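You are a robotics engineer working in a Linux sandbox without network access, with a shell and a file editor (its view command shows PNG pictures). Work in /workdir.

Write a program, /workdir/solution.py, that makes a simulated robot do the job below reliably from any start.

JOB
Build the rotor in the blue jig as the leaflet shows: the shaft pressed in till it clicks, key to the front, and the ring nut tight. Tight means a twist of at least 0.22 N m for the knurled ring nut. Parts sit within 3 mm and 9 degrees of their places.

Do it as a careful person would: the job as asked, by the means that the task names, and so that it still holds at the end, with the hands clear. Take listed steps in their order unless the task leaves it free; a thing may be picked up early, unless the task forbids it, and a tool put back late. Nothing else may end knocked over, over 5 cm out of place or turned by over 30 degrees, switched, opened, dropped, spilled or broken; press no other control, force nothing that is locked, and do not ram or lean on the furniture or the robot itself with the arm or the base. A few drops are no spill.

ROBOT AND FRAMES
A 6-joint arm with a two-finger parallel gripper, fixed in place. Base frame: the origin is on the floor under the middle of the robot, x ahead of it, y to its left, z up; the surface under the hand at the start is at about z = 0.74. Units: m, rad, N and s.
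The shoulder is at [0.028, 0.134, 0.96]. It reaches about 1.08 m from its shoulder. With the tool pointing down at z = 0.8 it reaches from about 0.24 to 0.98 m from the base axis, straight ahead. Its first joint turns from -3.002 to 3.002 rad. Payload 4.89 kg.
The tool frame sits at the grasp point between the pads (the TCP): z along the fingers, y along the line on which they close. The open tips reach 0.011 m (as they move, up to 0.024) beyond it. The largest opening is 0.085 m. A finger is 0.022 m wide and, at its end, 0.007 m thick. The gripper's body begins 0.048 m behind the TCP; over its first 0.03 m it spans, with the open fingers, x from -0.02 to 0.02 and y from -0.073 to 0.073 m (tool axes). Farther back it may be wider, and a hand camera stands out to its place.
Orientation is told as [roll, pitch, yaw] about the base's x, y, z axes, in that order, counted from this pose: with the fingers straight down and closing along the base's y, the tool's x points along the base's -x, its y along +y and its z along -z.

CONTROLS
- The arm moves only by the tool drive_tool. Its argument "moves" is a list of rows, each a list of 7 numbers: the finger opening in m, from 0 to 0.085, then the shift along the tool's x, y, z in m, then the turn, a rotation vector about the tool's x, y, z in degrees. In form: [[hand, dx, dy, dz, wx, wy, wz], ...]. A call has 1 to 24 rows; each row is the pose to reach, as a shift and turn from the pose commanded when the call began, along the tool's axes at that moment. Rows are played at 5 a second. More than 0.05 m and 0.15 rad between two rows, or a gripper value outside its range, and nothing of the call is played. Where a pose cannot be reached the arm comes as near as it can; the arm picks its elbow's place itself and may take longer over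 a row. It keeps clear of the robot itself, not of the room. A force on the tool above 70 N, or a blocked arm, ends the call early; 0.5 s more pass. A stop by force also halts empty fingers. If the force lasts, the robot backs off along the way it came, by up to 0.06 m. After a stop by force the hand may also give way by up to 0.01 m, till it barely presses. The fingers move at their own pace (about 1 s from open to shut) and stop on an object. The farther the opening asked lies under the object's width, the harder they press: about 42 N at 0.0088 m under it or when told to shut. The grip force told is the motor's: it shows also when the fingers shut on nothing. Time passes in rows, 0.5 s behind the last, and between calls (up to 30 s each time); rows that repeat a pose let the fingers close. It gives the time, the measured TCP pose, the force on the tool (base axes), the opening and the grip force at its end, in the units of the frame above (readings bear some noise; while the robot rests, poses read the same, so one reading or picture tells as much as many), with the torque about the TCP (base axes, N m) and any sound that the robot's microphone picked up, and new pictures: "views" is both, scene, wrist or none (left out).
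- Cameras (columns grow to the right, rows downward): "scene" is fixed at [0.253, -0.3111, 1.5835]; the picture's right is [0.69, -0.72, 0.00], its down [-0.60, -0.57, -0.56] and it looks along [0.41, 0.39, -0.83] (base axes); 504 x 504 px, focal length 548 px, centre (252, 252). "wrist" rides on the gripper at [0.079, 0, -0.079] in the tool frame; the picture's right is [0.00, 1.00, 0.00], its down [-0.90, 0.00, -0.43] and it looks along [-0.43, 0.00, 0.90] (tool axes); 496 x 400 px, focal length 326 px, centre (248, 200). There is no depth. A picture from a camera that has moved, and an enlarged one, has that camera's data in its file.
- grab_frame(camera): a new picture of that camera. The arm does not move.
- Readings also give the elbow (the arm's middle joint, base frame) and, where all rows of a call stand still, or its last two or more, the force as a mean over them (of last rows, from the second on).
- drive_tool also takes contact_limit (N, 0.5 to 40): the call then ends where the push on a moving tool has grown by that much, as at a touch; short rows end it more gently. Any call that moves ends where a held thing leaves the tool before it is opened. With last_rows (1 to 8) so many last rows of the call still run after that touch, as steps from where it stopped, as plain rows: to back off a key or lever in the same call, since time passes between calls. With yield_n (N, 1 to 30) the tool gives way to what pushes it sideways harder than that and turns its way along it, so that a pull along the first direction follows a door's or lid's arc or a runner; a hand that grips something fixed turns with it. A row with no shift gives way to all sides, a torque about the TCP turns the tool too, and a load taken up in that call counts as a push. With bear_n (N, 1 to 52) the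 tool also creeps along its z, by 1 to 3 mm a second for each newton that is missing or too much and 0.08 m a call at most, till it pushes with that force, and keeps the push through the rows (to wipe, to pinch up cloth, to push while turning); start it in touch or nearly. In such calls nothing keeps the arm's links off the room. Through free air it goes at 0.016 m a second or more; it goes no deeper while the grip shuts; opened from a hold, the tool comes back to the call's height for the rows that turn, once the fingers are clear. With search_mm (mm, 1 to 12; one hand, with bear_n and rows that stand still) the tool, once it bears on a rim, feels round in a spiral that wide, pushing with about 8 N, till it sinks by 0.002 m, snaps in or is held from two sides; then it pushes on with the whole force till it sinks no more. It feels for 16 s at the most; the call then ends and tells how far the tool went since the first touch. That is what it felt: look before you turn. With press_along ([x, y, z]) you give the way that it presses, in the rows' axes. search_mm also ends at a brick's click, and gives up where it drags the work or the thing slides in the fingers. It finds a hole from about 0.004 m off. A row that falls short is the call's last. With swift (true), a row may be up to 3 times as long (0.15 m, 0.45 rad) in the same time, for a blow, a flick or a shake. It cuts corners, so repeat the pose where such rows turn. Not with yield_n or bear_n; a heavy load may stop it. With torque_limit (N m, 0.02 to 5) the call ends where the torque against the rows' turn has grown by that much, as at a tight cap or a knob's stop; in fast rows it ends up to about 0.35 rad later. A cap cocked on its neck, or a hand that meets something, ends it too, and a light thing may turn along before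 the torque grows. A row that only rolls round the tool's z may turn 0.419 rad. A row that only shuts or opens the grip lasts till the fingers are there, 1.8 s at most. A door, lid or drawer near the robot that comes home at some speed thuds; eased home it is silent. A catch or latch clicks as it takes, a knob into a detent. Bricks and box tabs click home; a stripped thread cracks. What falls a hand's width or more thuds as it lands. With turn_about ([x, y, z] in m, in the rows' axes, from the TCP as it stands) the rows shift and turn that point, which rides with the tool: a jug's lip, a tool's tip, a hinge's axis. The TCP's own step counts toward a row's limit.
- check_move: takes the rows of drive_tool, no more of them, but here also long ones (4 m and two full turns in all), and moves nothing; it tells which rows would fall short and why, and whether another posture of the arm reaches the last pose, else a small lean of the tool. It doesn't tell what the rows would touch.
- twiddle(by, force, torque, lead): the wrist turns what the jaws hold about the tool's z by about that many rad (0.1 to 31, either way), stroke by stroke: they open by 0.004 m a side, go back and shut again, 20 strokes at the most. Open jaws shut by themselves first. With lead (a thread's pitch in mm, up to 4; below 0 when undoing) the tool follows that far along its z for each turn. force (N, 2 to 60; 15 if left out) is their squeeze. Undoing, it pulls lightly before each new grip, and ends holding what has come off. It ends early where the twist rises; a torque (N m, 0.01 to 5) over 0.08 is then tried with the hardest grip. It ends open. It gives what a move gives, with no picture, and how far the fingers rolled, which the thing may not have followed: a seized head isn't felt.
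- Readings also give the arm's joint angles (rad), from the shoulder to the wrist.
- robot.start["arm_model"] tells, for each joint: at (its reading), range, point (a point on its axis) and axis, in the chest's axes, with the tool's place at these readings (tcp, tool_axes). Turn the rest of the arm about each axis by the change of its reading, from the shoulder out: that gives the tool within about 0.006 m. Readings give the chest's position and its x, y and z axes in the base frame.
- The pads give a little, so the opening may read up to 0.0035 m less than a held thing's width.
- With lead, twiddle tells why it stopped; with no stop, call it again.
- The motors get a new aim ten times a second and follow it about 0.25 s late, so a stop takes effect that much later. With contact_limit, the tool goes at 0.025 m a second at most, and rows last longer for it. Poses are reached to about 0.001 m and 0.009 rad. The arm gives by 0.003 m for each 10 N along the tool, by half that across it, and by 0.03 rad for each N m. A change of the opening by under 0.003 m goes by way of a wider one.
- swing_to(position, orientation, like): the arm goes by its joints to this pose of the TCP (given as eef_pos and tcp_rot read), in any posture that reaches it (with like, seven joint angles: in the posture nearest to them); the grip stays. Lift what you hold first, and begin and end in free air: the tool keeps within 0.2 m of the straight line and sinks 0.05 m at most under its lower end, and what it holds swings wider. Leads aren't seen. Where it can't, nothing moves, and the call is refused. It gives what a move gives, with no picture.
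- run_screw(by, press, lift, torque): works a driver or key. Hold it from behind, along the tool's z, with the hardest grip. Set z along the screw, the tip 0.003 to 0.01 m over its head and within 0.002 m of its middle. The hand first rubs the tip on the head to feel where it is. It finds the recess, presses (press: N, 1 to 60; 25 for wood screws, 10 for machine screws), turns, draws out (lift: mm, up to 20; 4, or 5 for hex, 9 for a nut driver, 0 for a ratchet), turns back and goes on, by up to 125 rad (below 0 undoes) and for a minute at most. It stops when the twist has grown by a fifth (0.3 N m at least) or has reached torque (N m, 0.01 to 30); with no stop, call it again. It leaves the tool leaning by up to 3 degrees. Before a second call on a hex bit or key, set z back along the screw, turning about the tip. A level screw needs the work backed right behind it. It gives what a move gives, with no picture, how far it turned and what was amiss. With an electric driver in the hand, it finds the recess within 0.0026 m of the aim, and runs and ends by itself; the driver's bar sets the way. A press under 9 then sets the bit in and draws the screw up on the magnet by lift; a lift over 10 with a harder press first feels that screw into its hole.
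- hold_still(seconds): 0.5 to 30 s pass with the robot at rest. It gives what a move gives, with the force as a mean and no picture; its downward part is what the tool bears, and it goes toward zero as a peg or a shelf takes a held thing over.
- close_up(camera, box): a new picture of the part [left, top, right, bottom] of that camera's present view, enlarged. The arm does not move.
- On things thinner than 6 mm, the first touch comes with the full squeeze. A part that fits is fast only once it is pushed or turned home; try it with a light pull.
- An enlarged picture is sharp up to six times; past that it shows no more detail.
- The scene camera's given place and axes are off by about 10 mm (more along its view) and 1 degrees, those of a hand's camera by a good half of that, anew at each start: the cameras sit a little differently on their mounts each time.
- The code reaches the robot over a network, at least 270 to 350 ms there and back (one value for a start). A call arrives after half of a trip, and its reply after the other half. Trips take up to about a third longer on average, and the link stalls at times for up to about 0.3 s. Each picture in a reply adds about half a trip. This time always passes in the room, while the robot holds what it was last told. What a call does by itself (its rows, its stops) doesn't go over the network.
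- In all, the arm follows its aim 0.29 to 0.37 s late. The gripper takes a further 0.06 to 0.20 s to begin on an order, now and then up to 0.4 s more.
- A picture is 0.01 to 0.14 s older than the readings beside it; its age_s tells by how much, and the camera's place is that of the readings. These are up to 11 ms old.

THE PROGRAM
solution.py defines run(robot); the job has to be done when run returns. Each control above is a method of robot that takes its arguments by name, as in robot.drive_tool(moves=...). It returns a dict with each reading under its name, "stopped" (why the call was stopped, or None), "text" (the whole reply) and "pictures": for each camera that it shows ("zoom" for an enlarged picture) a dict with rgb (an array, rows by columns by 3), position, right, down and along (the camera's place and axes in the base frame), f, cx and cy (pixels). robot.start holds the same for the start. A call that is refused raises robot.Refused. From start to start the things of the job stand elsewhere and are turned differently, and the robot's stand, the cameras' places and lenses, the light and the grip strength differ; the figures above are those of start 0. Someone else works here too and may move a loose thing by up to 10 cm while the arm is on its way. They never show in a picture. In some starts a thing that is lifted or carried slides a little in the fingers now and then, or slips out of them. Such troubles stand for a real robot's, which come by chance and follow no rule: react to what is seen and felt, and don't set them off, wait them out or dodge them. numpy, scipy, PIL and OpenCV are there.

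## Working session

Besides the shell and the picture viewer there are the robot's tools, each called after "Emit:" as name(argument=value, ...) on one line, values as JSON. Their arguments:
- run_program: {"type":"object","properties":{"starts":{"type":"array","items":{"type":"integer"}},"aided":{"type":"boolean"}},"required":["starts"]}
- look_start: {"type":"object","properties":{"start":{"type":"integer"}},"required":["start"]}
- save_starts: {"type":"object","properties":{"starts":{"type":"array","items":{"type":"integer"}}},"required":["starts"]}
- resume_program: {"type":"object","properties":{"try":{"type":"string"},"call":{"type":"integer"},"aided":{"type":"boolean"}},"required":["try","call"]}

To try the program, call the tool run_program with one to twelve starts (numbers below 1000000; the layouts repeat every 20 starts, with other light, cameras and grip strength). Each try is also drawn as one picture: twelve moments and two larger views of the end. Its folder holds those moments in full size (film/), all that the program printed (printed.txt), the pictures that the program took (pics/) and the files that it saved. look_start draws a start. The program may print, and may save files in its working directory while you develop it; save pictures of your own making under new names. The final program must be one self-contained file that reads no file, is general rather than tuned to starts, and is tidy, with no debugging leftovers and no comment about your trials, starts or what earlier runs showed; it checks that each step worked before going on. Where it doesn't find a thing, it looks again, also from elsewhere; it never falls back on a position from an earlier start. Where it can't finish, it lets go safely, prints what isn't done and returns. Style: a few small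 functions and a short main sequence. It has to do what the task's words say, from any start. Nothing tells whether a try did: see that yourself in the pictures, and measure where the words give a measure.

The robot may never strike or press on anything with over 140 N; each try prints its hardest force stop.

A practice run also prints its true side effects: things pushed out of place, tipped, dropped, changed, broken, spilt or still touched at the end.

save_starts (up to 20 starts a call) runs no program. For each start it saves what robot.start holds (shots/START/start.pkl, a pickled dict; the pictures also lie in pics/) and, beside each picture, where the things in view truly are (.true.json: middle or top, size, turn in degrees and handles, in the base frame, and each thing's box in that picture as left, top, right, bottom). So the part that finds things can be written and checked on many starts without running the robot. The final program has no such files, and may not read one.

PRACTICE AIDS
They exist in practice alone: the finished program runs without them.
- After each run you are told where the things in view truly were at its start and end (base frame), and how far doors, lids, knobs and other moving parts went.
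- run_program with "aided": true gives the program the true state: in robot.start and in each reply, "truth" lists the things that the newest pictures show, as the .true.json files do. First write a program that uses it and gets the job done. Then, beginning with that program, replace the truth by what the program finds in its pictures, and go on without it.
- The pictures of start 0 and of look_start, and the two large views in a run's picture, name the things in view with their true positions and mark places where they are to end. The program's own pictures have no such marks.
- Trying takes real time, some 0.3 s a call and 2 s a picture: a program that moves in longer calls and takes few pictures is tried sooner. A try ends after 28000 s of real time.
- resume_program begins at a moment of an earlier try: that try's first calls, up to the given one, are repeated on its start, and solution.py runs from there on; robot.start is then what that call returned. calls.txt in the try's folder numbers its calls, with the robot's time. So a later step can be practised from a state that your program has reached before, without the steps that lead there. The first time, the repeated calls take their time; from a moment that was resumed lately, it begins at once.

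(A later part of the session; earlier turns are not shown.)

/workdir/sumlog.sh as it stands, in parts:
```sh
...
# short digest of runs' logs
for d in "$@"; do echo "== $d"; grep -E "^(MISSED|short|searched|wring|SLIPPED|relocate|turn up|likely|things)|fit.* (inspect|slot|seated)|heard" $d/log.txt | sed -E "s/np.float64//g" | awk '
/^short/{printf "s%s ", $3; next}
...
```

Emit:
run_program(starts=[8,9,10,11,12,13,14,15,16,17,18,19], aided=true)

```text
start 8: the program ran to its end; ended at 500 s after 205 calls; force stops 0; side effects: none; picture: runs/027_start8/film.png
truly, at the start (base frame, m): end ring middle [0.521, 0.301, 0.744], turned -98.0 degrees; lamination pack middle [0.411, 0.025, 0.749], turned -5.0 degrees; lamination pack middle [0.687, 0.419, 0.749], turned 140.0 degrees; end ring middle [0.543, -0.051, 0.744], turned -19.0 degrees; magnet block middle [0.64, -0.058, 0.761], turned -90.0 degrees; magnet block middle [0.64, -0.103, 0.761], turned -90.0 degrees; magnet block middle [0.64, -0.148, 0.761], turned -90.0 degrees; magnet block middle [0.64, -0.193, 0.761], turned -90.0 degrees; ball bearing middle [0.744, -0.17, 0.744], turned 4.0 degrees; rotor shaft middle [0.66, 0.26, 0.803], turned -50.0 degrees; knurled ring nut middle [0.411, -0.046, 0.746], turned 61.0 degrees
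truly, at the end (base frame, m): end ring middle [0.58, 0.09, 0.788], turned -87.0 degrees; lamination pack middle [0.411, 0.025, 0.749], turned -5.0 degrees; lamination pack middle [0.687, 0.419, 0.749], turned 140.0 degrees; end ring middle [0.58, 0.09, 0.796], turned -91.0 degrees; magnet block middle [0.64, -0.058, 0.761], turned -90.0 degrees; magnet block middle [0.64, -0.103, 0.761], turned -90.0 degrees; magnet block middle [0.64, -0.148, 0.761], turned -90.0 degrees; magnet block middle [0.64, -0.193, 0.761], turned -90.0 degrees; ball bearing middle [0.744, -0.17, 0.744], turned 4.0 degrees; rotor shaft middle [0.58, 0.09, 0.814], turned -90.0 degrees; knurled ring nut middle [0.411, -0.046, 0.746], turned 61.0 degrees; leaflet middle [0.857, 0.133, 0.873], turned -103.0 degrees
Stopped: the end ring does not sit in its place. Not done: lower end ring, lower pack, upper pack, magnet 1, magnet 2, magnet 3, magnet 4, upper end ring, ring nut, ball bearing.

start 9: the program ran to its end; ended at 944 s after 267 calls; force stops 0; side effects: none; picture: runs/027_start9/film.png
truly, at the start (base frame, m): end ring middle [0.611, 0.18, 0.744], turned -46.0 degrees; lamination pack middle [0.441, -0.082, 0.749], turned -160.0 degrees; lamination pack middle [0.851, 0.327, 0.749], turned 175.0 degrees; end ring middle [0.48, 0.034, 0.744], turned 175.0 degrees; magnet block middle [0.69, -0.158, 0.761], turned -90.0 degrees; magnet block middle [0.69, -0.203, 0.761], turned -90.0 degrees; magnet block middle [0.69, -0.248, 0.761], turned -90.0 degrees; magnet block middle [0.69, -0.293, 0.761], turned -90.0 degrees; ball bearing middle [0.573, -0.115, 0.744], turned 41.0 degrees; rotor shaft middle [0.71, 0.16, 0.803], turned -50.0 degrees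; knurled ring nut middle [0.614, -0.248, 0.746], turned 129.0 degrees
truly, at the end (base frame, m): end ring middle [0.611, 0.18, 0.744], turned -46.0 degrees; lamination pack middle [0.441, -0.082, 0.749], turned -160.0 degrees; lamination pack middle [0.851, 0.327, 0.749], turned 175.0 degrees; end ring middle [0.48, 0.034, 0.744], turned 175.0 degrees; magnet block middle [0.69, -0.158, 0.761], turned -90.0 degrees; magnet block middle [0.691, -0.203, 0.761], turned -90.0 degrees; magnet block middle [0.69, -0.248, 0.761], turned -90.0 degrees; magnet block middle [0.69, -0.293, 0.761], turned -90.0 degrees; ball bearing middle [0.573, -0.115, 0.744], turned 41.0 degrees; knurled ring nut middle [0.614, -0.248, 0.746], turned 129.0 degrees; leaflet middle [0.91, 0.033, 0.873], turned -93.0 degrees
Stopped: no shaft was found. Not done: shaft, lower end ring, lower pack, upper pack, magnet 1, magnet 2, magnet 3, magnet 4, upper end ring, ring nut, ball bearing.

start 10: the program ran to its end; ended at 2347 s after 775 calls; force stops 0; side effects: ring nut on the floor; picture: runs/027_start10/film.png
truly, at the start (base frame, m): end ring middle [0.682, 0.244, 0.744], turned 146.0 degrees; lamination pack middle [0.589, 0.214, 0.749], turned -166.0 degrees; lamination pack middle [0.687, 0.469, 0.749], turned -150.0 degrees; end ring middle [0.642, -0.013, 0.744], turned 53.0 degrees; magnet block middle [0.79, -0.058, 0.761], turned -90.0 degrees; magnet block middle [0.79, -0.103, 0.761], turned -90.0 degrees; magnet block middle [0.79, -0.148, 0.761], turned -90.0 degrees; magnet block middle [0.79, -0.193, 0.761], turned -90.0 degrees; ball bearing middle [0.857, -0.317, 0.744], turned -75.0 degrees; rotor shaft middle [0.81, 0.26, 0.803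], turned -50.0 degrees; knurled ring nut middle [0.582, -0.138, 0.746], turned 59.0 degrees
truly, at the end (base frame, m): end ring middle [0.73, 0.09, 0.832], turned -90.0 degrees; lamination pack middle [0.73, 0.09, 0.801], turned -90.0 degrees; lamination pack middle [0.73, 0.09, 0.819], turned -91.0 degrees; end ring middle [0.73, 0.09, 0.788], turned -90.0 degrees; ball bearing middle [0.857, -0.317, 0.744], turned -75.0 degrees; rotor shaft middle [0.73, 0.09, 0.814], turned -90.0 degrees; leaflet middle [0.981, 0.028, 0.873], turned -85.0 degrees
Stopped: no ring nut was found. Not done: ring nut, ball bearing.

start 11: the program ran to its end; ended at 1236 s after 448 calls; force stops 0; side effects: none; picture: runs/027_start11/film.png
truly, at the start (base frame, m): end ring middle [0.651, 0.16, 0.744], turned -92.0 degrees; lamination pack middle [0.518, 0.049, 0.749], turned -68.0 degrees; lamination pack middle [0.524, 0.306, 0.749], turned -54.0 degrees; end ring middle [0.569, -0.154, 0.744], turned -134.0 degrees; magnet block middle [0.74, -0.157, 0.761], turned -90.0 degrees; magnet block middle [0.74, -0.202, 0.761], turned -90.0 degrees; magnet block middle [0.74, -0.247, 0.761], turned -90.0 degrees; magnet block middle [0.74, -0.292, 0.761], turned -90.0 degrees; ball bearing middle [0.754, -0.458, 0.744], turned 15.0 degrees; rotor shaft middle [0.76, 0.16, 0.803], turned -50.0 degrees; knurled ring nut middle [0.667, -0.191, 0.746], turned 45.0 degrees
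truly, at the end (base frame, m): end ring middle [0.68, -0.01, 0.788], turned -92.0 degrees; lamination pack middle [0.68, -0.01, 0.801], turned -89.0 degrees; lamination pack middle [0.68, -0.01, 0.819], turned -89.0 degrees; end ring middle [0.68, -0.01, 0.832], turned -91.0 degrees; ball bearing middle [0.68, -0.01, 0.853], turned 33.0 degrees; rotor shaft middle [0.68, -0.01, 0.814], turned -90.0 degrees; knurled ring nut middle [0.68, -0.01, 0.842], turned 19.0 degrees; leaflet middle [0.996, 0.097, 0.873], turned -87.0 degrees
The rotor is built.

start 12: the program ran to its end; ended at 3381 s after 1116 calls; force stops 0; side effects: none; picture: runs/027_start12/film.png
truly, at the start (base frame, m): end ring middle [0.405, 0.06, 0.744], turned 0.0 degrees; lamination pack middle [0.702, -0.14, 0.749], turned -162.0 degrees; lamination pack middle [0.714, 0.183, 0.749], turned -18.0 degrees; end ring middle [0.415, -0.171, 0.744], turned -53.0 degrees; magnet block middle [0.64, -0.257, 0.761], turned -90.0 degrees; magnet block middle [0.64, -0.302, 0.761], turned -90.0 degrees; magnet block middle [0.64, -0.347, 0.761], turned -90.0 degrees; magnet block middle [0.64, -0.392, 0.761], turned -90.0 degrees; ball bearing middle [0.434, -0.471, 0.744], turned -82.0 degrees; rotor shaft middle [0.66, 0.06, 0.803], turned -50.0 degrees; knurled ring nut middle [0.384, -0.335, 0.746], turned 147.0 degrees
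truly, at the end (base frame, m): end ring middle [0.58, -0.11, 0.832], turned -90.0 degrees; lamination pack middle [0.58, -0.11, 0.801], turned -90.0 degrees; lamination pack middle [0.58, -0.11, 0.819], turned -90.0 degrees; end ring middle [0.58, -0.11, 0.788], turned -89.0 degrees; ball bearing middle [0.557, -0.138, 0.754], turned -86.0 degrees; rotor shaft middle [0.58, -0.11, 0.814], turned -89.0 degrees; knurled ring nut middle [0.58, -0.11, 0.842], turned 114.0 degrees; leaflet middle [0.87, -0.14, 0.873], turned -85.0 degrees
Stopped: no ball bearing was found. Not done: ball bearing.

start 13: the program ran to its end; ended at 1235 s after 450 calls; force stops 0; side effects: none; picture: runs/027_start13/film.png
truly, at the start (base frame, m): end ring middle [0.496, 0.107, 0.744], turned 2.0 degrees; lamination pack middle [0.565, -0.037, 0.749], turned 111.0 degrees; lamination pack middle [0.869, 0.311, 0.749], turned 27.0 degrees; end ring middle [0.542, -0.149, 0.744], turned 50.0 degrees; magnet block middle [0.74, -0.108, 0.761], turned -90.0 degrees; magnet block middle [0.74, -0.153, 0.761], turned -90.0 degrees; magnet block middle [0.74, -0.198, 0.761], turned -90.0 degrees; magnet block middle [0.74, -0.243, 0.761], turned -90.0 degrees; ball bearing middle [0.551, -0.247, 0.744], turned 102.0 degrees; rotor shaft middle [0.76, 0.21, 0.803], turned -50.0 degrees; knurled ring nut middle [0.68, -0.087, 0.746], turned 100.0 degrees
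truly, at the end (base frame, m): end ring middle [0.68, 0.04, 0.788], turned -90.0 degrees; lamination pack middle [0.68, 0.04, 0.801], turned 90.0 degrees; lamination pack middle [0.68, 0.04, 0.819], turned -91.0 degrees; end ring middle [0.68, 0.04, 0.832], turned -91.0 degrees; ball bearing middle [0.68, 0.04, 0.853], turned 92.0 degrees; rotor shaft middle [0.68, 0.04, 0.814], turned -90.0 degrees; knurled ring nut middle [0.68, 0.04, 0.842], turned 96.0 degrees; leaflet middle [0.971, -0.086, 0.873], turned -93.0 degrees
The rotor is built.

start 14: the program ran to its end; ended at 722 s after 204 calls; force stops 0; side effects: none; picture: runs/027_start14/film.png
truly, at the start (base frame, m): end ring middle [0.56, 0.025, 0.744], turned 37.0 degrees; lamination pack middle [0.736, 0.313, 0.749], turned 146.0 degrees; lamination pack middle [0.739, 0.166, 0.749], turned 80.0 degrees; end ring middle [0.65, -0.147, 0.744], turned -124.0 degrees; magnet block middle [0.79, -0.157, 0.761], turned -90.0 degrees; magnet block middle [0.79, -0.202, 0.761], turned -90.0 degrees; magnet block middle [0.79, -0.247, 0.761], turned -90.0 degrees; magnet block middle [0.79, -0.292, 0.761], turned -90.0 degrees; ball bearing middle [0.681, -0.41, 0.744], turned -138.0 degrees; rotor shaft middle [0.81, 0.16, 0.803], turned -50.0 degrees; knurled ring nut middle [0.668, -0.247, 0.746], turned -96.0 degrees
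truly, at the end (base frame, m): end ring middle [0.56, 0.025, 0.744], turned 37.0 degrees; lamination pack middle [0.736, 0.313, 0.749], turned 146.0 degrees; lamination pack middle [0.739, 0.166, 0.749], turned 80.0 degrees; end ring middle [0.65, -0.147, 0.744], turned -124.0 degrees; magnet block middle [0.79, -0.157, 0.761], turned -90.0 degrees; magnet block middle [0.79, -0.202, 0.761], turned -90.0 degrees; magnet block middle [0.79, -0.247, 0.761], turned -90.0 degrees; magnet block middle [0.79, -0.292, 0.761], turned -90.0 degrees; ball bearing middle [0.681, -0.41, 0.744], turned -138.0 degrees; rotor shaft middle [0.879, -0.046, 0.749], turned 116.0 degrees; knurled ring nut middle [0.668, -0.247, 0.746], turned -96.0 degrees; leaflet middle [1.014, -0.127, 0.873], turned -97.0 degrees
Stopped: no shaft was found. Not done: shaft, lower end ring, lower pack, upper pack, magnet 1, magnet 2, magnet 3, magnet 4, upper end ring, ring nut, ball bearing.

start 15: the program ran to its end; ended at 1963 s after 690 calls; force stops 0; side effects: none; picture: runs/027_start15/film.png
truly, at the start (base frame, m): end ring middle [0.611, 0.111, 0.744], turned -7.0 degrees; lamination pack middle [0.763, 0.312, 0.749], turned 5.0 degrees; lamination pack middle [0.56, 0.281, 0.749], turned -11.0 degrees; end ring middle [0.705, -0.128, 0.744], turned 40.0 degrees; magnet block middle [0.79, -0.108, 0.761], turned -90.0 degrees; magnet block middle [0.79, -0.153, 0.761], turned -90.0 degrees; magnet block middle [0.79, -0.198, 0.761], turned -90.0 degrees; magnet block middle [0.79, -0.243, 0.761], turned -90.0 degrees; ball bearing middle [0.615, -0.198, 0.744], turned -93.0 degrees; rotor shaft middle [0.81, 0.21, 0.803], turned -50.0 degrees; knurled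 ring nut middle [0.606, -0.138, 0.746], turned 83.0 degrees
truly, at the end (base frame, m): end ring middle [0.73, 0.04, 0.832], turned -91.0 degrees; lamination pack middle [0.73, 0.04, 0.801], turned -92.0 degrees; lamination pack middle [0.73, 0.04, 0.819], turned -91.0 degrees; end ring middle [0.73, 0.04, 0.788], turned -92.0 degrees; ball bearing middle [0.73, 0.04, 0.853], turned -99.0 degrees; rotor shaft middle [0.73, 0.04, 0.814], turned -90.0 degrees; knurled ring nut middle [0.73, 0.04, 0.842], turned 77.0 degrees; leaflet middle [1.011, 0.075, 0.873], turned -100.0 degrees
The rotor is built.

start 16: the program ran to its end; ended at 1146 s after 435 calls; force stops 0; side effects: none; picture: runs/027_start16/film.png
truly, at the start (base frame, m): end ring middle [0.545, 0.064, 0.744], turned 20.0 degrees; lamination pack middle [0.589, 0.318, 0.749], turned 17.0 degrees; lamination pack middle [0.526, 0.196, 0.749], turned -88.0 degrees; end ring middle [0.61, -0.101, 0.744], turned -27.0 degrees; magnet block middle [0.74, -0.108, 0.761], turned -90.0 degrees; magnet block middle [0.74, -0.153, 0.761], turned -90.0 degrees; magnet block middle [0.74, -0.198, 0.761], turned -90.0 degrees; magnet block middle [0.74, -0.243, 0.761], turned -90.0 degrees; ball bearing middle [0.499, -0.168, 0.744], turned -115.0 degrees; rotor shaft middle [0.76, 0.21, 0.803], turned -50.0 degrees; knurled ring nut middle [0.607, -0.181, 0.746], turned 160.0 degrees
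truly, at the end (base frame, m): end ring middle [0.68, 0.04, 0.788], turned -91.0 degrees; lamination pack middle [0.68, 0.04, 0.819], turned -90.0 degrees; lamination pack middle [0.68, 0.04, 0.801], turned -89.0 degrees; end ring middle [0.68, 0.04, 0.832], turned -90.0 degrees; ball bearing middle [0.68, 0.04, 0.853], turned -109.0 degrees; rotor shaft middle [0.68, 0.04, 0.814], turned -90.0 degrees; knurled ring nut middle [0.68, 0.04, 0.842], turned 42.0 degrees; leaflet middle [0.981, 0.038, 0.873], turned -87.0 degrees
The rotor is built.

start 17: the program ran to its end; ended at 977 s after 281 calls; force stops 0; side effects: none; picture: runs/027_start17/film.png
truly, at the start (base frame, m): end ring middle [0.378, 0.194, 0.744], turned -132.0 degrees; lamination pack middle [0.499, 0.393, 0.749], turned -85.0 degrees; lamination pack middle [0.642, 0.078, 0.749], turned -113.0 degrees; end ring middle [0.474, -0.01, 0.744], turned 60.0 degrees; magnet block middle [0.59, -0.058, 0.761], turned -90.0 degrees; magnet block middle [0.59, -0.103, 0.761], turned -90.0 degrees; magnet block middle [0.59, -0.148, 0.761], turned -90.0 degrees; magnet block middle [0.59, -0.193, 0.761], turned -90.0 degrees; ball bearing middle [0.444, -0.161, 0.744], turned -78.0 degrees; rotor shaft middle [0.61, 0.26, 0.803], turned -50.0 degrees; knurled ring nut middle [0.456, -0.087, 0.746], turned -84.0 degrees
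truly, at the end (base frame, m): end ring middle [0.377, 0.194, 0.744], turned -131.0 degrees; lamination pack middle [0.499, 0.393, 0.749], turned -85.0 degrees; lamination pack middle [0.642, 0.078, 0.749], turned -113.0 degrees; end ring middle [0.474, -0.01, 0.744], turned 60.0 degrees; magnet block middle [0.59, -0.057, 0.761], turned -90.0 degrees; magnet block middle [0.59, -0.103, 0.761], turned -90.0 degrees; magnet block middle [0.59, -0.148, 0.761], turned -90.0 degrees; magnet block middle [0.59, -0.193, 0.761], turned -90.0 degrees; ball bearing middle [0.444, -0.161, 0.744], turned -78.0 degrees; rotor shaft middle [0.358, -0.077, 0.75], turned -3.0 degrees; knurled ring nut middle [0.456, -0.087, 0.746], turned -84.0 degrees; leaflet middle [0.832, 0.061, 0.873], turned -94.0 degrees
Stopped: no shaft was found. Not done: shaft, lower end ring, lower pack, upper pack, magnet 1, magnet 2, magnet 3, magnet 4, upper end ring, ring nut, ball bearing.

start 18: the program ran to its end; ended at 1529 s after 471 calls; force stops 0; side effects: none; picture: runs/027_start18/film.png
truly, at the start (base frame, m): end ring middle [0.537, 0.178, 0.744], turned -79.0 degrees; lamination pack middle [0.528, 0.411, 0.749], turned -7.0 degrees; lamination pack middle [0.483, 0.038, 0.749], turned 98.0 degrees; end ring middle [0.586, -0.104, 0.744], turned 88.0 degrees; magnet block middle [0.69, -0.107, 0.761], turned -90.0 degrees; magnet block middle [0.69, -0.152, 0.761], turned -90.0 degrees; magnet block middle [0.69, -0.197, 0.761], turned -90.0 degrees; magnet block middle [0.69, -0.242, 0.761], turned -90.0 degrees; ball bearing middle [0.763, -0.118, 0.744], turned 15.0 degrees; rotor shaft middle [0.71, 0.21, 0.803], turned -50.0 degrees; knurled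 ring nut middle [0.532, -0.22, 0.746], turned 77.0 degrees
truly, at the end (base frame, m): end ring middle [0.537, 0.178, 0.744], turned -79.0 degrees; lamination pack middle [0.528, 0.411, 0.749], turned -7.0 degrees; lamination pack middle [0.474, 0.043, 0.749], turned 97.0 degrees; end ring middle [0.586, -0.104, 0.744], turned 88.0 degrees; magnet block middle [0.69, -0.107, 0.761], turned -90.0 degrees; magnet block middle [0.69, -0.152, 0.761], turned -90.0 degrees; magnet block middle [0.69, -0.197, 0.761], turned -90.0 degrees; magnet block middle [0.69, -0.242, 0.761], turned -90.0 degrees; ball bearing middle [0.763, -0.118, 0.744], turned 15.0 degrees; rotor shaft middle [0.457, 0.039, 0.765], turned 1.0 degrees; knurled ring nut middle [0.532, -0.22, 0.746], turned 77.0 degrees; leaflet middle [0.94, -0.028, 0.873], turned -85.0 degrees
Stopped: no shaft was found. Not done: shaft, lower end ring, lower pack, upper pack, magnet 1, magnet 2, magnet 3, magnet 4, upper end ring, ring nut, ball bearing.

start 19: the program ran to its end; ended at 1494 s after 488 calls; force stops 0; side effects: none; picture: runs/027_start19/film.png
truly, at the start (base frame, m): end ring middle [0.55, 0.039, 0.744], turned -39.0 degrees; lamination pack middle [0.432, 0.076, 0.749], turned 23.0 degrees; lamination pack middle [0.624, 0.173, 0.749], turned 178.0 degrees; end ring middle [0.445, -0.159, 0.744], turned 0.0 degrees; magnet block middle [0.64, -0.257, 0.761], turned -90.0 degrees; magnet block middle [0.64, -0.302, 0.761], turned -90.0 degrees; magnet block middle [0.64, -0.347, 0.761], turned -90.0 degrees; magnet block middle [0.64, -0.392, 0.761], turned -90.0 degrees; ball bearing middle [0.474, -0.232, 0.744], turned 139.0 degrees; rotor shaft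 middle [0.66, 0.06, 0.803], turned -50.0 degrees; knurled ring nut middle [0.537, -0.339, 0.746], turned 97.0 degrees
truly, at the end (base frame, m): end ring middle [0.549, 0.039, 0.744], turned -39.0 degrees; lamination pack middle [0.432, 0.076, 0.749], turned 23.0 degrees; lamination pack middle [0.624, 0.173, 0.749], turned 178.0 degrees; end ring middle [0.445, -0.159, 0.744], turned 0.0 degrees; magnet block middle [0.64, -0.257, 0.761], turned -90.0 degrees; magnet block middle [0.64, -0.302, 0.761], turned -90.0 degrees; magnet block middle [0.64, -0.347, 0.761], turned -90.0 degrees; magnet block middle [0.64, -0.392, 0.761], turned -90.0 degrees; ball bearing middle [0.474, -0.232, 0.744], turned 139.0 degrees; rotor shaft middle [0.431, -0.37, 0.796], turned 31.0 degrees; knurled ring nut middle [0.537, -0.339, 0.746], turned 97.0 degrees
Stopped: the shaft does not sit in its place. Not done: shaft, lower end ring, lower pack, upper pack, magnet 1, magnet 2, magnet 3, magnet 4, upper end ring, ring nut, ball bearing.
```

```bash
cd /workdir; for s in 8 9 14; do echo "=== $s"; grep -E "^(things|likely|SLIPPED|relocate|turn up|MISSED|short|fit.* (inspect|seated|find|near|held))|INJECTED|left the tool" runs/027_start$s/log.txt | sed -E "s/np.float64//g" | cut -c1-230 | tail -n +3 | head -48; done
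```

```text
=== 8
things 3 [('stand', [661, 263]), ('jig', [580, 92]), ('end ring', [522, 303]), ('end ring', [544, -49]), ('tray', [639, -124]), ('lamination pack', [689, 424]), ('ball bearing', [744, -168]), ('lamination pack', [408, 26]), ('ring
fit009 find shaft: [659.5, 260.6, 857.6, -0.0, -0.0, -139.0] share 0.76 TRUE [660.0, 260.0, 803.0] top 858 yaw -50.0 tilt 0
fit010 near shaft: [659.5, 260.8, 857.6, -0.0, -0.0, -140.0] share 0.85 TRUE [660.0, 260.0, 803.0] top 858 yaw -50.0 tilt 0
   t=66.9 [632.7, 204.6, 906.6, 0.1, -0.4, 27.0] F[0.4, -0.7, -0.7] M[-0.02, -0.03, 0.02] w=22.1 g=0.0 the held thing left the tool (INJECTED at row 1 of 11) 
SLIPPED shaft
fit011 seated shaft [-2.8, 1.2, -0.2, 0.0, 0.0, 2.1]: [582.4, 89.5, 868.7, 0.0, -0.0, -177.8] share 0.09 TRUE [660.0, 261.0, 803.0] top 858 yaw -45.0 tilt 0
fit012 seated shaft [0.4, 1.0, 17.9, -0.0, -0.0, 4.2]: [579.2, 89.7, 886.8, 0.0, -0.0, -175.6] share 0.10 TRUE [660.0, 261.0, 803.0] top 858 yaw -45.0 tilt 0
things 4 [('jig', [580, 93]), ('end ring', [522, 303]), ('stand', [663, 263]), ('tray', [641, -124]), ('lamination pack', [690, 424]), ('lamination pack', [544, -49]), ('ball bearing', [744, -167]), ('lamination pack', [407, 26]),
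fit013 find shaft: [659.7, 261.6, 857.6, -0.0, -0.0, -134.3] share 0.79 TRUE [660.0, 261.0, 803.0] top 858 yaw -45.0 tilt 0
fit014 near shaft: [659.5, 261.7, 857.6, -0.0, -0.0, -135.2] share 0.83 TRUE [660.0, 261.0, 803.0] top 858 yaw -45.0 tilt 0
fit015 held shaft [1.0, 0.1, -2.3, -0.1, -0.6, -179.8] was [-0.1, 0.0, -2.4, -0.1, -0.1, -179.9]: [581.5, 90.2, 893.5, 0.1, -0.8, -179.6] share 0.96 TRUE [581.0, 90.0, 839.0] top 895 yaw -90.0 tilt 0
short by 0.1 [-1.64 -0.09 25.78 -3.84]
fit016 seated shaft [0.4, -0.2, 1.2, 0.0, -0.0, 0.3]: [579.2, 90.9, 870.0, 0.0, -0.0, -179.6] share 0.96 TRUE [580.0, 90.0, 814.0] top 869 yaw -90.0 tilt 0
fit017 inspect end ring level=True posture 0 of [1.0, 0.26, 0.27]: [520.2, 301.5, 748.0, -0.0, 0.0, 171.6] share 1.00 TRUE [521.0, 301.0, 744.0] top 748 yaw -98.0 tilt 0
fit018 near end ring: [520.6, 301.8, 748.0, -0.0, 0.0, 171.9] share 0.91 TRUE [521.0, 301.0, 744.0] top 748 yaw -98.0 tilt 0
   t=140.8 [543.1, 217.2, 906.1, 0.0, -0.3, -1.6] F[0.0, 0.9, -0.1] M[0.0, 0.01, -0.01] w=70.0 g=0.1 the held thing left the tool (INJECTED at row 3 of 12) {'heard': 'thud'}
SLIPPED end ring
fit019 seated end ring [-0.4, -0.0, -7.6, -0.0, -0.0, -1.5]: [579.9, 90.8, 784.1, 0.0, -0.0, 178.6] share 0.46 TRUE [543.0, -51.0, 744.0] top 748 yaw -19.0 tilt 0
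fit020 seated end ring [-0.4, -0.0, -7.6, -0.0, -0.0, -1.5]: [579.9, 90.8, 784.1, 0.0, -0.0, 178.6] share 0.46 TRUE [543.0, -51.0, 744.0] top 748 yaw -19.0 tilt 0
things 5 [('jig', [581, 93]), ('end ring', [520, 302]), ('stand', [661, 263]), ('tray', [640, -124]), ('lamination pack', [544, -48]), ('lamination pack', [689, 424]), ('ball bearing', [745, -168]), ('lamination pack', [408, 26]),
fit021 inspect end ring level=True posture 0 of [1.0, 0.23, 0.3]: [518.2, 300.9, 748.0, -0.0, 0.0, 167.9] share 1.00 TRUE [519.0, 300.0, 744.0] top 748 yaw -102.0 tilt 0
fit022 near end ring: [518.5, 300.9, 748.0, -0.0, 0.0, 168.0] share 0.95 TRUE [519.0, 300.0, 744.0] top 748 yaw -102.0 tilt 0
   t=185.1 [530.2, 261.6, 905.9, 0.0, 0.1, -2.7] F[-0.5, 1.0, 1.1] M[-0.02, 0.02, 0.02] w=0.0 g=24.2 stopped in row 8: the held thing left the tool; the commanded pose is now the measured one 
SLIPPED end ring
fit023 seated end ring [-0.1, 0.0, -6.8, -0.0, -0.0, -1.4]: [579.7, 90.7, 784.9, 0.0, -0.0, 178.8] share 0.44 TRUE [543.0, -51.0, 744.0] top 748 yaw -19.0 tilt 0
fit024 seated end ring [-0.1, 0.0, -6.8, -0.0, -0.0, -1.4]: [579.7, 90.7, 784.9, 0.0, -0.0, 178.8] share 0.44 TRUE [543.0, -51.0, 744.0] top 748 yaw -19.0 tilt 0
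things 6 [('jig', [581, 92]), ('end ring', [518, 312]), ('stand', [662, 264]), ('tray', [641, -124]), ('lamination pack', [689, 423]), ('lamination pack', [544, -48]), ('ball bearing', [744, -168]), ('lamination pack', [408, 25]),
fit025 inspect end ring level=True posture 0 of [1.0, 0.23, 0.29]: [516.1, 310.3, 748.0, -0.0, 0.0, 169.7] share 1.00 TRUE [517.0, 310.0, 744.0] top 748 yaw -100.0 tilt 0
fit026 near end ring: [516.2, 310.5, 748.0, -0.0, 0.0, 169.8] share 0.94 TRUE [517.0, 310.0, 744.0] top 748 yaw -100.0 tilt 0
   t=232.3 [579.5, 91.0, 906.2, 0.5, 0.2, 5.3] F[0.3, -0.3, 1.4] M[-0.04, -0.01, 0.02] w=15.3 g=1.6 stopped in row 13: the held thing left the tool; the commanded pose is now the measured on 
SLIPPED end ring
fit027 seated end ring [2.0, 0.6, 1.6, 0.0, 0.0, -0.0]: [577.6, 90.2, 793.4, 0.0, -0.0, -179.8] share 0.10 TRUE [580.0, 90.0, 834.0] top 847 yaw -82.0 tilt 14
fit028 seated end ring [0.2, 0.9, 40.3, 0.0, 0.0, 168.0]: [579.3, 89.8, 832.0, -0.0, 0.0, -11.8] share 0.44 TRUE [580.0, 90.0, 834.0] top 847 yaw -82.0 tilt 14
things 7 [('jig', [580, 92]), ('stand', [661, 264]), ('tray', [640, -123]), ('lamination pack', [543, -48]), ('lamination pack', [690, 423]), ('ball bearing', [744, -167]), ('lamination pack', [408, 25]), ('ring nut', [412, -44])]
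things 8 [('jig', [581, 92]), ('stand', [662, 264]), ('tray', [640, -124]), ('lamination pack', [689, 423]), ('lamination pack', [544, -49]), ('ball bearing', [745, -167]), ('lamination pack', [408, 26]), ('ring nut', [413, -44])]
likely [[543.0, -49.0], [621.0, -63.0], [407.0, 25.0], [620.0, -172.0], [687.0, 422.0], [548.0, 90.0], [664.0, 258.0], [623.0, 119.0], [623.0, 57.0]]
fit029 inspect end ring level=True posture 0 of [1.0, 0.27, 0.3]: [542.0, -50.7, 748.0, 0.0, 0.0, -108.5] share 1.00 TRUE [543.0, -51.0, 744.0] top 748 yaw -19.0 tilt 0
fit030 near end ring: [542.3, -50.4, 748.0, 0.0, 0.0, -108.4] share 0.99 TRUE [543.0, -51.0, 744.0] top 748 yaw -19.0 tilt 0
   t=299.5 [572.9, 67.1, 906.1, 0.1, -0.1, -24.1] F[-0.6, -0.1, 0.1] M[0.06, -0.04, 0.09] w=22.7 g=1.3 stopped in row 16: the held thing left the tool; the commanded pose is now the measured on 
SLIPPED end ring
fit031 seated end ring [1.2, 0.5, 0.2, 0.0, 0.0, -0.0]: [578.4, 90.2, 792.0, 0.0, -0.0, -179.8] share 0.08 TRUE [580.0, 90.0, 834.0] top 847 yaw -82.0 tilt 14
fit032 seated end ring [0.0, 1.0, 40.3, 0.0, -0.0, -156.0]: [579.5, 89.8, 832.0, -0.0, 0.0, 24.2] share 0.37 TRUE [580.0, 90.0, 834.0] top 847 yaw -82.0 tilt 14
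things 9 [('jig', [581, 92]), ('lamination pack', [578, -4]), ('stand', [662, 264]), ('tray', [640, -124]), ('lamination pack', [690, 423]), ('ball bearing', [744, -168]), ('lamination pack', [407, 26]), ('ring nut', [412, -43])]
things 10 [('other', [580, 61]), ('stand', [662, 263]), ('tray', [640, -124]), ('lamination pack', [690, 423]), ('ball bearing', [744, -168]), ('lamination pack', [408, 25]), ('ring nut', [412, -44])]
likely [[580.0, 61.0], [576.0, -6.0], [621.0, -64.0], [621.0, -132.0], [407.0, 25.0], [621.0, -174.0], [688.0, 421.0], [548.0, 90.0], [576.0, 139.0]]
fit033 inspect end ring level=True posture 1 of [0.22, 0.27, 0.25]: [564.7, 48.2, 798.0, -0.0, 0.0, 91.6] share 0.27 TRUE [580.0, 90.0, 834.0] top 847 yaw -82.0 tilt 14
fit034 inspect end ring level=False posture 1 of [0.22, 0.27, 0.25, 0.19, 0.34, 0.16]: [575.9, 60.0, 817.6, -26.9, -18.8, 101.9] share 0.34 TRUE [580.0, 90.0, 834.0] top 847 yaw -82.0 tilt 14
fit035 inspect end ring level=True posture 0 of [1.0, 0.33, 0.26]: [575.4, -6.7, 748.0, -0.0, 0.0, 155.3] share 1.00 TRUE [576.0, -7.0, 744.0] top 748 yaw -115.0 tilt 0
=== 9
things 3 [('jig', [632, -9]), ('ring nut', [616, -248]), ('end ring', [614, 181]), ('ball bearing', [576, -114]), ('tray', [692, -225]), ('end ring', [483, 34]), ('stand', [715, 162]), ('lamination pack', [440, -83]), ('other', [7
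fit009 find shaft: [710.9, 159.5, 857.6, 0.0, -0.0, -138.9] share 0.86 TRUE [710.0, 160.0, 803.0] top 858 yaw -50.0 tilt 0
fit010 near shaft: [710.6, 159.6, 857.6, 0.0, -0.0, -139.7] share 0.91 TRUE [710.0, 160.0, 803.0] top 858 yaw -50.0 tilt 0
   t=67.7 [643.7, 15.8, 906.6, -0.1, -0.2, 7.0] F[0.2, -0.3, 0.5] M[0.01, -0.02, -0.01] w=21.1 g=0.1 the held thing left the tool (INJECTED at row 4 of 11) 
SLIPPED shaft
fit011 seated shaft [-2.5, 2.0, -0.4, 0.0, -0.0, -1.2]: [633.1, -12.6, 868.5, 0.0, 0.0, 178.9] share 0.11 TRUE [648.0, 80.0, 753.0] top 770 yaw -49.0 tilt 88
fit012 seated shaft [-3.1, 1.7, 6.3, 0.0, -0.0, 8.8]: [633.7, -12.2, 875.2, 0.0, 0.0, -171.1] share 0.10 TRUE [648.0, 80.0, 753.0] top 770 yaw -49.0 tilt 88
things 4 [('end ring', [614, 180]), ('ring nut', [617, -247]), ('other', [653, 62]), ('ball bearing', [576, -114]), ('tray', [692, -225]), ('stand', [714, 161]), ('end ring', [482, 35]), ('lamination pack', [440, -82]), ('other', 
fit013 find shaft: [698.7, 173.2, 857.6, -0.0, 0.0, 125.9] share 0.33 TRUE [648.0, 80.0, 753.0] top 770 yaw -49.0 tilt 88
fit014 find shaft: [717.7, 147.5, 857.6, 0.0, -0.0, -86.6] share 0.22 TRUE [648.0, 80.0, 753.0] top 770 yaw -49.0 tilt 88
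fit015 find shaft: [718.1, 169.9, 857.6, 0.0, 0.0, 39.0] share 0.32 TRUE [648.0, 80.0, 753.0] top 770 yaw -49.0 tilt 88
things 5 [('lamination pack', [614, 180]), ('ring nut', [617, -247]), ('ball bearing', [576, -115]), ('other', [653, 62]), ('tray', [692, -225]), ('stand', [714, 162]), ('end ring', [482, 34]), ('lamination pack', [439, -83]), ('o
fit016 find shaft: [699.2, 173.9, 857.6, 0.0, 0.0, 135.7] share 0.30 TRUE [648.0, 80.0, 753.0] top 770 yaw -49.0 tilt 88
fit017 find shaft: [718.6, 147.8, 857.6, 0.0, -0.0, -83.0] share 0.19 TRUE [648.0, 80.0, 753.0] top 770 yaw -49.0 tilt 88
fit018 find shaft: [723.2, 174.6, 857.6, -0.0, 0.0, 18.6] share 0.33 TRUE [648.0, 80.0, 753.0] top 770 yaw -49.0 tilt 88
likely [[653.0, 62.0], [637.0, 23.0], [688.0, -302.0], [390.0, -49.0], [675.0, 101.0], [582.0, -109.0], [597.0, -12.0], [707.0, 180.0], [673.0, -136.0]]
fit019 inspect shaft level=True posture 0 of [0.73, 0.47]: [649.2, 80.9, 756.0, 0.0, -0.0, -140.1] share 0.73 TRUE [648.0, 80.0, 753.0] top 770 yaw -49.0 tilt 88
fit020 inspect shaft level=False posture 0 of [0.73, 0.47, 0.92, 0.52]: [648.7, 80.2, 760.3, 2.2, -7.3, -139.6] share 0.92 TRUE [648.0, 80.0, 753.0] top 770 yaw -49.0 tilt 88
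relocate 0.0019 0.015 [649.5, 81.3, 770.4, -2.2, 7.3, 40.4] [480.6, 209.5, 766.2, 0.0, 0.0, -90.0]
fit021 inspect shaft level=True posture 0 of [0.91, 0.41]: [480.6, 207.7, 756.0, -0.0, -0.0, 89.9] share 0.91 TRUE [480.0, 209.0, 750.0] top 767 yaw 180.0 tilt 93
turn up [480.6, 219.4, 761.2, -0.0, 65.0, 89.9] [480.6, 195.3, 806.0, -0.0, -30.0, 90.0]
fit022 inspect shaft level=True posture 0 of [0.48, 0.37]: [481.7, 213.9, 756.0, -0.0, -0.0, -76.4] share 0.48 TRUE [467.0, 276.0, 750.0] top 766 yaw -168.0 tilt 93
fit023 inspect shaft level=False posture 0 of [0.48, 0.37, 0.41, 0.39]: [481.7, 213.9, 756.0, -0.0, -0.0, -76.4] share 0.48 TRUE [467.0, 276.0, 750.0] top 766 yaw -168.0 tilt 93
fit024 inspect shaft level=True posture 1 of [0.3, 0.4]: [614.9, 2.2, 851.0, 0.0, 0.0, -162.1] share 0.40 TRUE [467.0, 276.0, 750.0] top 766 yaw -168.0 tilt 93
fit025 inspect shaft level=False posture 1 of [0.3, 0.4, 0.24, 0.37]: [614.9, 2.2, 851.0, 0.0, 0.0, -162.1] share 0.40 TRUE [467.0, 276.0, 750.0] top 766 yaw -168.0 tilt 93
fit026 inspect shaft level=True posture 1 of [0.46, 0.49]: [683.9, -300.4, 851.0, 0.0, -0.0, 105.1] share 0.49 TRUE [467.0, 276.0, 750.0] top 766 yaw -168.0 tilt 93
fit027 inspect shaft level=False posture 1 of [0.46, 0.49, 0.44, 0.0]: [683.9, -300.4, 851.0, 0.0, -0.0, 105.1] share 0.49 TRUE [467.0, 276.0, 750.0] top 766 yaw -168.0 tilt 93
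fit028 inspect shaft level=True posture 1 of [0.23, 0.43]: [416.5, -70.9, 851.0, 0.0, 0.0, -172.2] share 0.43 TRUE [467.0, 276.0, 750.0] top 766 yaw -168.0 tilt 93
fit029 inspect shaft level=False posture 1 of [0.23, 0.43, 0.21, 0.33]: [416.5, -70.9, 851.0, 0.0, 0.0, -172.2] share 0.43 TRUE [467.0, 276.0, 750.0] top 766 yaw -168.0 tilt 93
fit030 inspect shaft level=True posture 1 of [0.21, 0.34]: [695.9, 124.0, 851.0, 0.0, -0.0, 96.4] share 0.34 TRUE [467.0, 276.0, 750.0] top 766 yaw -168.0 tilt 93
fit031 inspect shaft level=False posture 1 of [0.21, 0.34, 0.12, 0.29]: [695.9, 124.0, 851.0, 0.0, -0.0, 96.4] share 0.34 TRUE [467.0, 276.0, 750.0] top 766 yaw -168.0 tilt 93
fit032 inspect shaft level=True posture 1 of [0.26, 0.46]: [570.5, -118.8, 851.0, 0.0, 0.0, 138.3] share 0.46 TRUE [467.0, 276.0, 750.0] top 766 yaw -168.0 tilt 93
fit033 inspect shaft level=False posture 1 of [0.26, 0.46, 0.23, 0.45]: [570.5, -118.8, 851.0, 0.0, 0.0, 138.3] share 0.46 TRUE [467.0, 276.0, 750.0] top 766 yaw -168.0 tilt 93
fit034 inspect shaft level=True posture 1 of [0.39, 0.5]: [612.4, -8.2, 851.0, 0.0, 0.0, -164.2] share 0.50 TRUE [467.0, 276.0, 750.0] top 766 yaw -168.0 tilt 93
fit035 inspect shaft level=False posture 1 of [0.39, 0.5, 0.36, 0.44]: [612.4, -8.2, 851.0, 0.0, 0.0, -164.2] share 0.50 TRUE [467.0, 276.0, 750.0] top 766 yaw -168.0 tilt 93
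fit036 inspect shaft level=True posture 1 of [0.36, 0.41]: [698.2, 186.5, 851.0, 0.0, -0.0, -59.2] share 0.41 TRUE [467.0, 276.0, 750.0] top 766 yaw -168.0 tilt 93
fit037 inspect shaft level=False posture 1 of [0.36, 0.41, 0.0, 0.38]: [698.2, 186.5, 851.0, 0.0, -0.0, -59.2] share 0.41 TRUE [467.0, 276.0, 750.0] top 766 yaw -168.0 tilt 93
fit038 inspect shaft level=True posture 1 of [0.32, 0.51]: [683.0, -149.1, 851.0, -0.0, -0.0, -84.1] share 0.51 TRUE [467.0, 276.0, 750.0] top 766 yaw -168.0 tilt 93
fit039 inspect shaft level=False posture 1 of [0.32, 0.51, 0.41, 0.42]: [683.0, -149.1, 851.0, -0.0, -0.0, -84.1] share 0.51 TRUE [467.0, 276.0, 750.0] top 766 yaw -168.0 tilt 93
things 6 [('jig', [633, -9]), ('ball bearing', [576, -114]), ('end ring', [614, 180]), ('ring nut', [617, -248]), ('other', [472, 277]), ('end ring', [483, 35]), ('lamination pack', [441, -82]), ('stand', [716, 161])]
fit040 find shaft: [699.5, 174.1, 857.6, 0.0, 0.0, 140.0] share 0.37 TRUE [467.0, 276.0, 750.0] top 766 yaw -168.0 tilt 93
fit041 find shaft: [717.6, 148.8, 857.6, -0.0, 0.0, -73.2] share 0.19 TRUE [467.0, 276.0, 750.0] top 766 yaw -168.0 tilt 93
fit042 find shaft: [716.5, 178.8, 857.6, 0.0, 0.0, 126.4] share 0.33 TRUE [467.0, 276.0, 750.0] top 766 yaw -168.0 tilt 93
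likely [[472.0, 277.0], [570.0, -109.0], [593.0, 174.0], [597.0, -12.0], [676.0, -270.0], [451.0, -60.0], [597.0, -36.0], [484.0, 9.0], [665.0, -20.0]]
fit043 inspect shaft level=True posture 0 of [0.94, 0.49]: [467.8, 275.2, 756.0, 0.0, -0.0, 102.0] share 0.94 TRUE [467.0, 276.0, 750.0] top 766 yaw -168.0 tilt 93
relocate 0.0131 0.015 [467.8, 275.2, 766.2, -0.0, 0.0, -78.0] [480.6, 209.5, 766.2, 0.0, 0.0, -90.0]
fit044 inspect shaft level=True posture 0 of [0.93, 0.42]: [480.5, 209.6, 756.0, -0.0, -0.0, 89.7] share 0.93 TRUE [480.0, 211.0, 750.0] top 765 yaw 180.0 tilt 93
turn up [480.5, 221.3, 761.2, -0.0, 65.0, 89.7] [480.6, 195.3, 806.0, -0.0, -30.0, 90.0]
=== 14
things 3 [('jig', [732, -7]), ('ring nut', [669, -244]), ('lamination pack', [738, 317]), ('lamination pack', [743, 167]), ('ring nut', [684, -406]), ('end ring', [562, 27]), ('stand', [814, 165]), ('end ring', [651, -144]), ('oth
fit009 find shaft: [810.2, 161.1, 857.6, -0.0, -0.0, -138.8] share 0.77 TRUE [810.0, 160.0, 803.0] top 858 yaw -50.0 tilt 0
fit010 near shaft: [810.1, 161.2, 857.6, -0.0, -0.0, -140.0] share 0.91 TRUE [810.0, 160.0, 803.0] top 858 yaw -50.0 tilt 0
   t=70.2 [742.8, 20.0, 908.5, 0.0, -0.3, 6.9] F[-0.7, -0.6, -0.2] M[0.02, 0.01, 0.02] w=21.8 g=0.0 the held thing left the tool (INJECTED at row 4 of 11) 
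SLIPPED shaft
fit011 seated shaft [-2.3, 0.8, 1.2, 0.0, -0.0, 2.0]: [732.3, -9.6, 870.0, -0.0, -0.0, -177.9] share 0.08 TRUE [879.0, -46.0, 749.0] top 770 yaw 116.0 tilt 95
fit012 seated shaft [-2.1, -1.3, 9.5, -0.0, 0.0, -14.5]: [732.0, -7.5, 878.3, -0.0, -0.0, 165.6] share 0.06 TRUE [879.0, -46.0, 749.0] top 770 yaw 116.0 tilt 95
things 4 [('jig', [732, -8]), ('ring nut', [669, -245]), ('ring nut', [683, -407]), ('lamination pack', [739, 317]), ('lamination pack', [742, 168]), ('end ring', [652, -143]), ('tray', [791, -224]), ('stand', [814, 165]), ('end r
fit013 find shaft: [800.0, 175.3, 857.6, 0.0, 0.0, 133.5] share 0.33 TRUE [879.0, -46.0, 749.0] top 770 yaw 116.0 tilt 95
fit014 find shaft: [816.1, 150.6, 857.6, 0.0, -0.0, -71.5] share 0.19 TRUE [879.0, -46.0, 749.0] top 770 yaw 116.0 tilt 95
fit015 find shaft: [824.7, 177.7, 857.6, 0.0, -0.0, -5.5] share 0.31 TRUE [879.0, -46.0, 749.0] top 770 yaw 116.0 tilt 95
things 5 [('jig', [732, -7]), ('ring nut', [669, -244]), ('lamination pack', [737, 317]), ('lamination pack', [741, 167]), ('ring nut', [684, -406]), ('stand', [812, 164]), ('end ring', [652, -143]), ('tray', [792, -223]), ('end r
fit016 find shaft: [800.3, 177.0, 857.6, 0.0, 0.0, 138.3] share 0.29 TRUE [879.0, -46.0, 749.0] top 770 yaw 116.0 tilt 95
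fit017 find shaft: [814.8, 153.1, 857.6, -0.0, -0.0, -44.0] share 0.20 TRUE [879.0, -46.0, 749.0] top 770 yaw 116.0 tilt 95
fit018 find shaft: [824.0, 178.8, 857.6, -0.0, 0.0, -0.2] share 0.30 TRUE [879.0, -46.0, 749.0] top 770 yaw 116.0 tilt 95
likely [[697.0, -10.0], [771.0, -313.0], [773.0, -196.0], [726.0, 308.0], [771.0, 176.0], [778.0, -172.0], [674.0, -402.0], [802.0, -254.0], [773.0, -133.0]]
fit019 inspect shaft level=True posture 0 of [0.37, 0.37]: [696.7, 0.2, 756.0, -0.0, -0.0, 86.1] share 0.37 TRUE [879.0, -46.0, 749.0] top 770 yaw 116.0 tilt 95
fit020 inspect shaft level=False posture 1 of [0.37, 0.37, 0.37, 0.39]: [711.0, -8.3, 865.8, 1.1, -1.0, 155.3] share 0.39 TRUE [879.0, -46.0, 749.0] top 770 yaw 116.0 tilt 95
fit021 inspect shaft level=True posture 0 of [0.43, 0.43]: [777.4, -293.1, 756.0, 0.0, 0.0, 91.3] share 0.43 TRUE [879.0, -46.0, 749.0] top 770 yaw 116.0 tilt 95
fit022 inspect shaft level=False posture 0 of [0.43, 0.43, 0.41, 0.0]: [777.4, -293.1, 756.0, 0.0, 0.0, 91.3] share 0.43 TRUE [879.0, -46.0, 749.0] top 770 yaw 116.0 tilt 95
fit023 inspect shaft level=True posture 1 of [0.4, 0.43]: [786.5, -203.1, 851.0, 0.0, 0.0, -163.9] share 0.43 TRUE [879.0, -46.0, 749.0] top 770 yaw 116.0 tilt 95
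fit024 inspect shaft level=False posture 1 of [0.4, 0.43, 0.35, 0.36]: [786.5, -203.1, 851.0, 0.0, 0.0, -163.9] share 0.43 TRUE [879.0, -46.0, 749.0] top 770 yaw 116.0 tilt 95
fit025 inspect shaft level=True posture 1 of [0.18, 0.32]: [718.7, 311.5, 851.0, -0.0, 0.0, 172.6] share 0.32 TRUE [879.0, -46.0, 749.0] top 770 yaw 116.0 tilt 95
fit026 inspect shaft level=False posture 1 of [0.18, 0.32, 0.12, 0.24]: [718.7, 311.5, 851.0, -0.0, 0.0, 172.6] share 0.32 TRUE [879.0, -46.0, 749.0] top 770 yaw 116.0 tilt 95
fit027 inspect shaft level=True posture 1 of [0.22, 0.3]: [763.2, 182.8, 851.0, 0.0, -0.0, 169.8] share 0.30 TRUE [879.0, -46.0, 749.0] top 770 yaw 116.0 tilt 95
fit028 inspect shaft level=False posture 1 of [0.22, 0.3, 0.21, 0.29]: [763.2, 182.8, 851.0, 0.0, -0.0, 169.8] share 0.30 TRUE [879.0, -46.0, 749.0] top 770 yaw 116.0 tilt 95
fit029 inspect shaft level=True posture 1 of [0.44, 0.46]: [782.9, -162.6, 851.0, -0.0, -0.0, 144.7] share 0.46 TRUE [879.0, -46.0, 749.0] top 770 yaw 116.0 tilt 95
fit030 inspect shaft level=False posture 1 of [0.44, 0.46, 0.41, 0.36]: [782.9, -162.6, 851.0, -0.0, -0.0, 144.7] share 0.46 TRUE [879.0, -46.0, 749.0] top 770 yaw 116.0 tilt 95
fit031 inspect shaft level=True posture 1 of [0.14, 0.4]: [677.2, -412.1, 851.0, 0.0, -0.0, 157.1] share 0.40 TRUE [879.0, -46.0, 749.0] top 770 yaw 116.0 tilt 95
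fit032 inspect shaft level=False posture 1 of [0.14, 0.4, 0.08, 0.0]: [677.2, -412.1, 851.0, 0.0, -0.0, 157.1] share 0.40 TRUE [879.0, -46.0, 749.0] top 770 yaw 116.0 tilt 95
fit033 inspect shaft level=True posture 1 of [0.39, 0.47]: [789.9, -248.0, 851.0, -0.0, -0.0, 47.2] share 0.47 TRUE [879.0, -46.0, 749.0] top 770 yaw 116.0 tilt 95
fit034 inspect shaft level=False posture 1 of [0.39, 0.47, 0.35, 0.34]: [789.9, -248.0, 851.0, -0.0, -0.0, 47.2] share 0.47 TRUE [879.0, -46.0, 749.0] top 770 yaw 116.0 tilt 95
fit035 inspect shaft level=True posture 1 of [0.27, 0.52]: [780.0, -144.9, 851.0, -0.0, -0.0, -62.8] share 0.52 TRUE [879.0, -46.0, 749.0] top 770 yaw 116.0 tilt 95
fit036 inspect shaft level=False posture 1 of [0.27, 0.52, 0.35, 0.42]: [780.0, -144.9, 851.0, -0.0, -0.0, -62.8] share 0.52 TRUE [879.0, -46.0, 749.0] top 770 yaw 116.0 tilt 95
things 6 [('jig', [731, -7]), ('ring nut', [669, -244]), ('ring nut', [683, -406]), ('lamination pack', [739, 317]), ('lamination pack', [743, 168]), ('lamination pack', [651, -143]), ('end ring', [561, 28]), ('stand', [814, 164])
fit037 find shaft: [800.1, 175.5, 857.6, 0.0, 0.0, 140.9] share 0.34 TRUE [879.0, -46.0, 749.0] top 770 yaw 116.0 tilt 95
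fit038 find shaft: [817.5, 150.3, 857.6, 0.0, 0.0, -93.1] share 0.21 TRUE [879.0, -46.0, 749.0] top 770 yaw 116.0 tilt 95
fit039 find shaft: [824.1, 178.7, 857.6, -0.0, 0.0, -1.3] share 0.27 TRUE [879.0, -46.0, 749.0] top 770 yaw 116.0 tilt 95
likely [[696.0, -9.0], [736.0, 298.0], [695.0, -34.0], [685.0, -402.0], [695.0, 23.0], [726.0, 162.0], [765.0, 0.0], [791.0, 174.0], [665.0, -252.0]]
fit040 inspect shaft level=True posture 1 of [0.36, 0.42]: [711.6, -6.3, 851.0, 0.0, 0.0, -159.8] share 0.42 TRUE [879.0, -46.0, 749.0] top 770 yaw 116.0 tilt 95
fit041 inspect shaft level=False posture 1 of [0.36, 0.42, 0.35, 0.38]: [711.6, -6.3, 851.0, 0.0, 0.0, -159.8] share 0.42 TRUE [879.0, -46.0, 749.0] top 770 yaw 116.0 tilt 95
fit042 inspect shaft level=True posture 1 of [0.17, 0.37]: [719.2, 319.0, 851.0, -0.0, 0.0, -177.6] share 0.37 TRUE [879.0, -46.0, 749.0] top 770 yaw 116.0 tilt 95
fit043 inspect shaft level=False posture 1 of [0.17, 0.37, 0.06, 0.32]: [719.2, 319.0, 851.0, -0.0, 0.0, -177.6] share 0.37 TRUE [879.0, -46.0, 749.0] top 770 yaw 116.0 tilt 95
fit044 inspect shaft level=True posture 1 of [0.35, 0.42]: [708.7, -13.3, 851.0, 0.0, -0.0, -159.4] share 0.42 TRUE [879.0, -46.0, 749.0] top 770 yaw 116.0 tilt 95
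fit045 inspect shaft level=False posture 1 of [0.35, 0.42, 0.34, 0.4]: [708.7, -13.3, 851.0, 0.0, -0.0, -159.4] share 0.42 TRUE [879.0, -46.0, 749.0] top 770 yaw 116.0 tilt 95
fit046 inspect shaft level=True posture 1 of [0.12, 0.36]: [678.0, -411.9, 851.0, 0.0, 0.0, -170.5] share 0.36 TRUE [879.0, -46.0, 749.0] top 770 yaw 116.0 tilt 95
fit047 inspect shaft level=False posture 1 of [0.12, 0.36, 0.1, 0.42]: [674.8, -411.4, 835.6, -1.6, 3.6, 179.6] share 0.42 TRUE [879.0, -46.0, 749.0] top 770 yaw 116.0 tilt 95
fit048 inspect shaft level=True posture 0 of [0.37, 0.29]: [696.5, -0.1, 756.0, -0.0, 0.0, 86.2] share 0.37 TRUE [879.0, -46.0, 749.0] top 770 yaw 116.0 tilt 95
```

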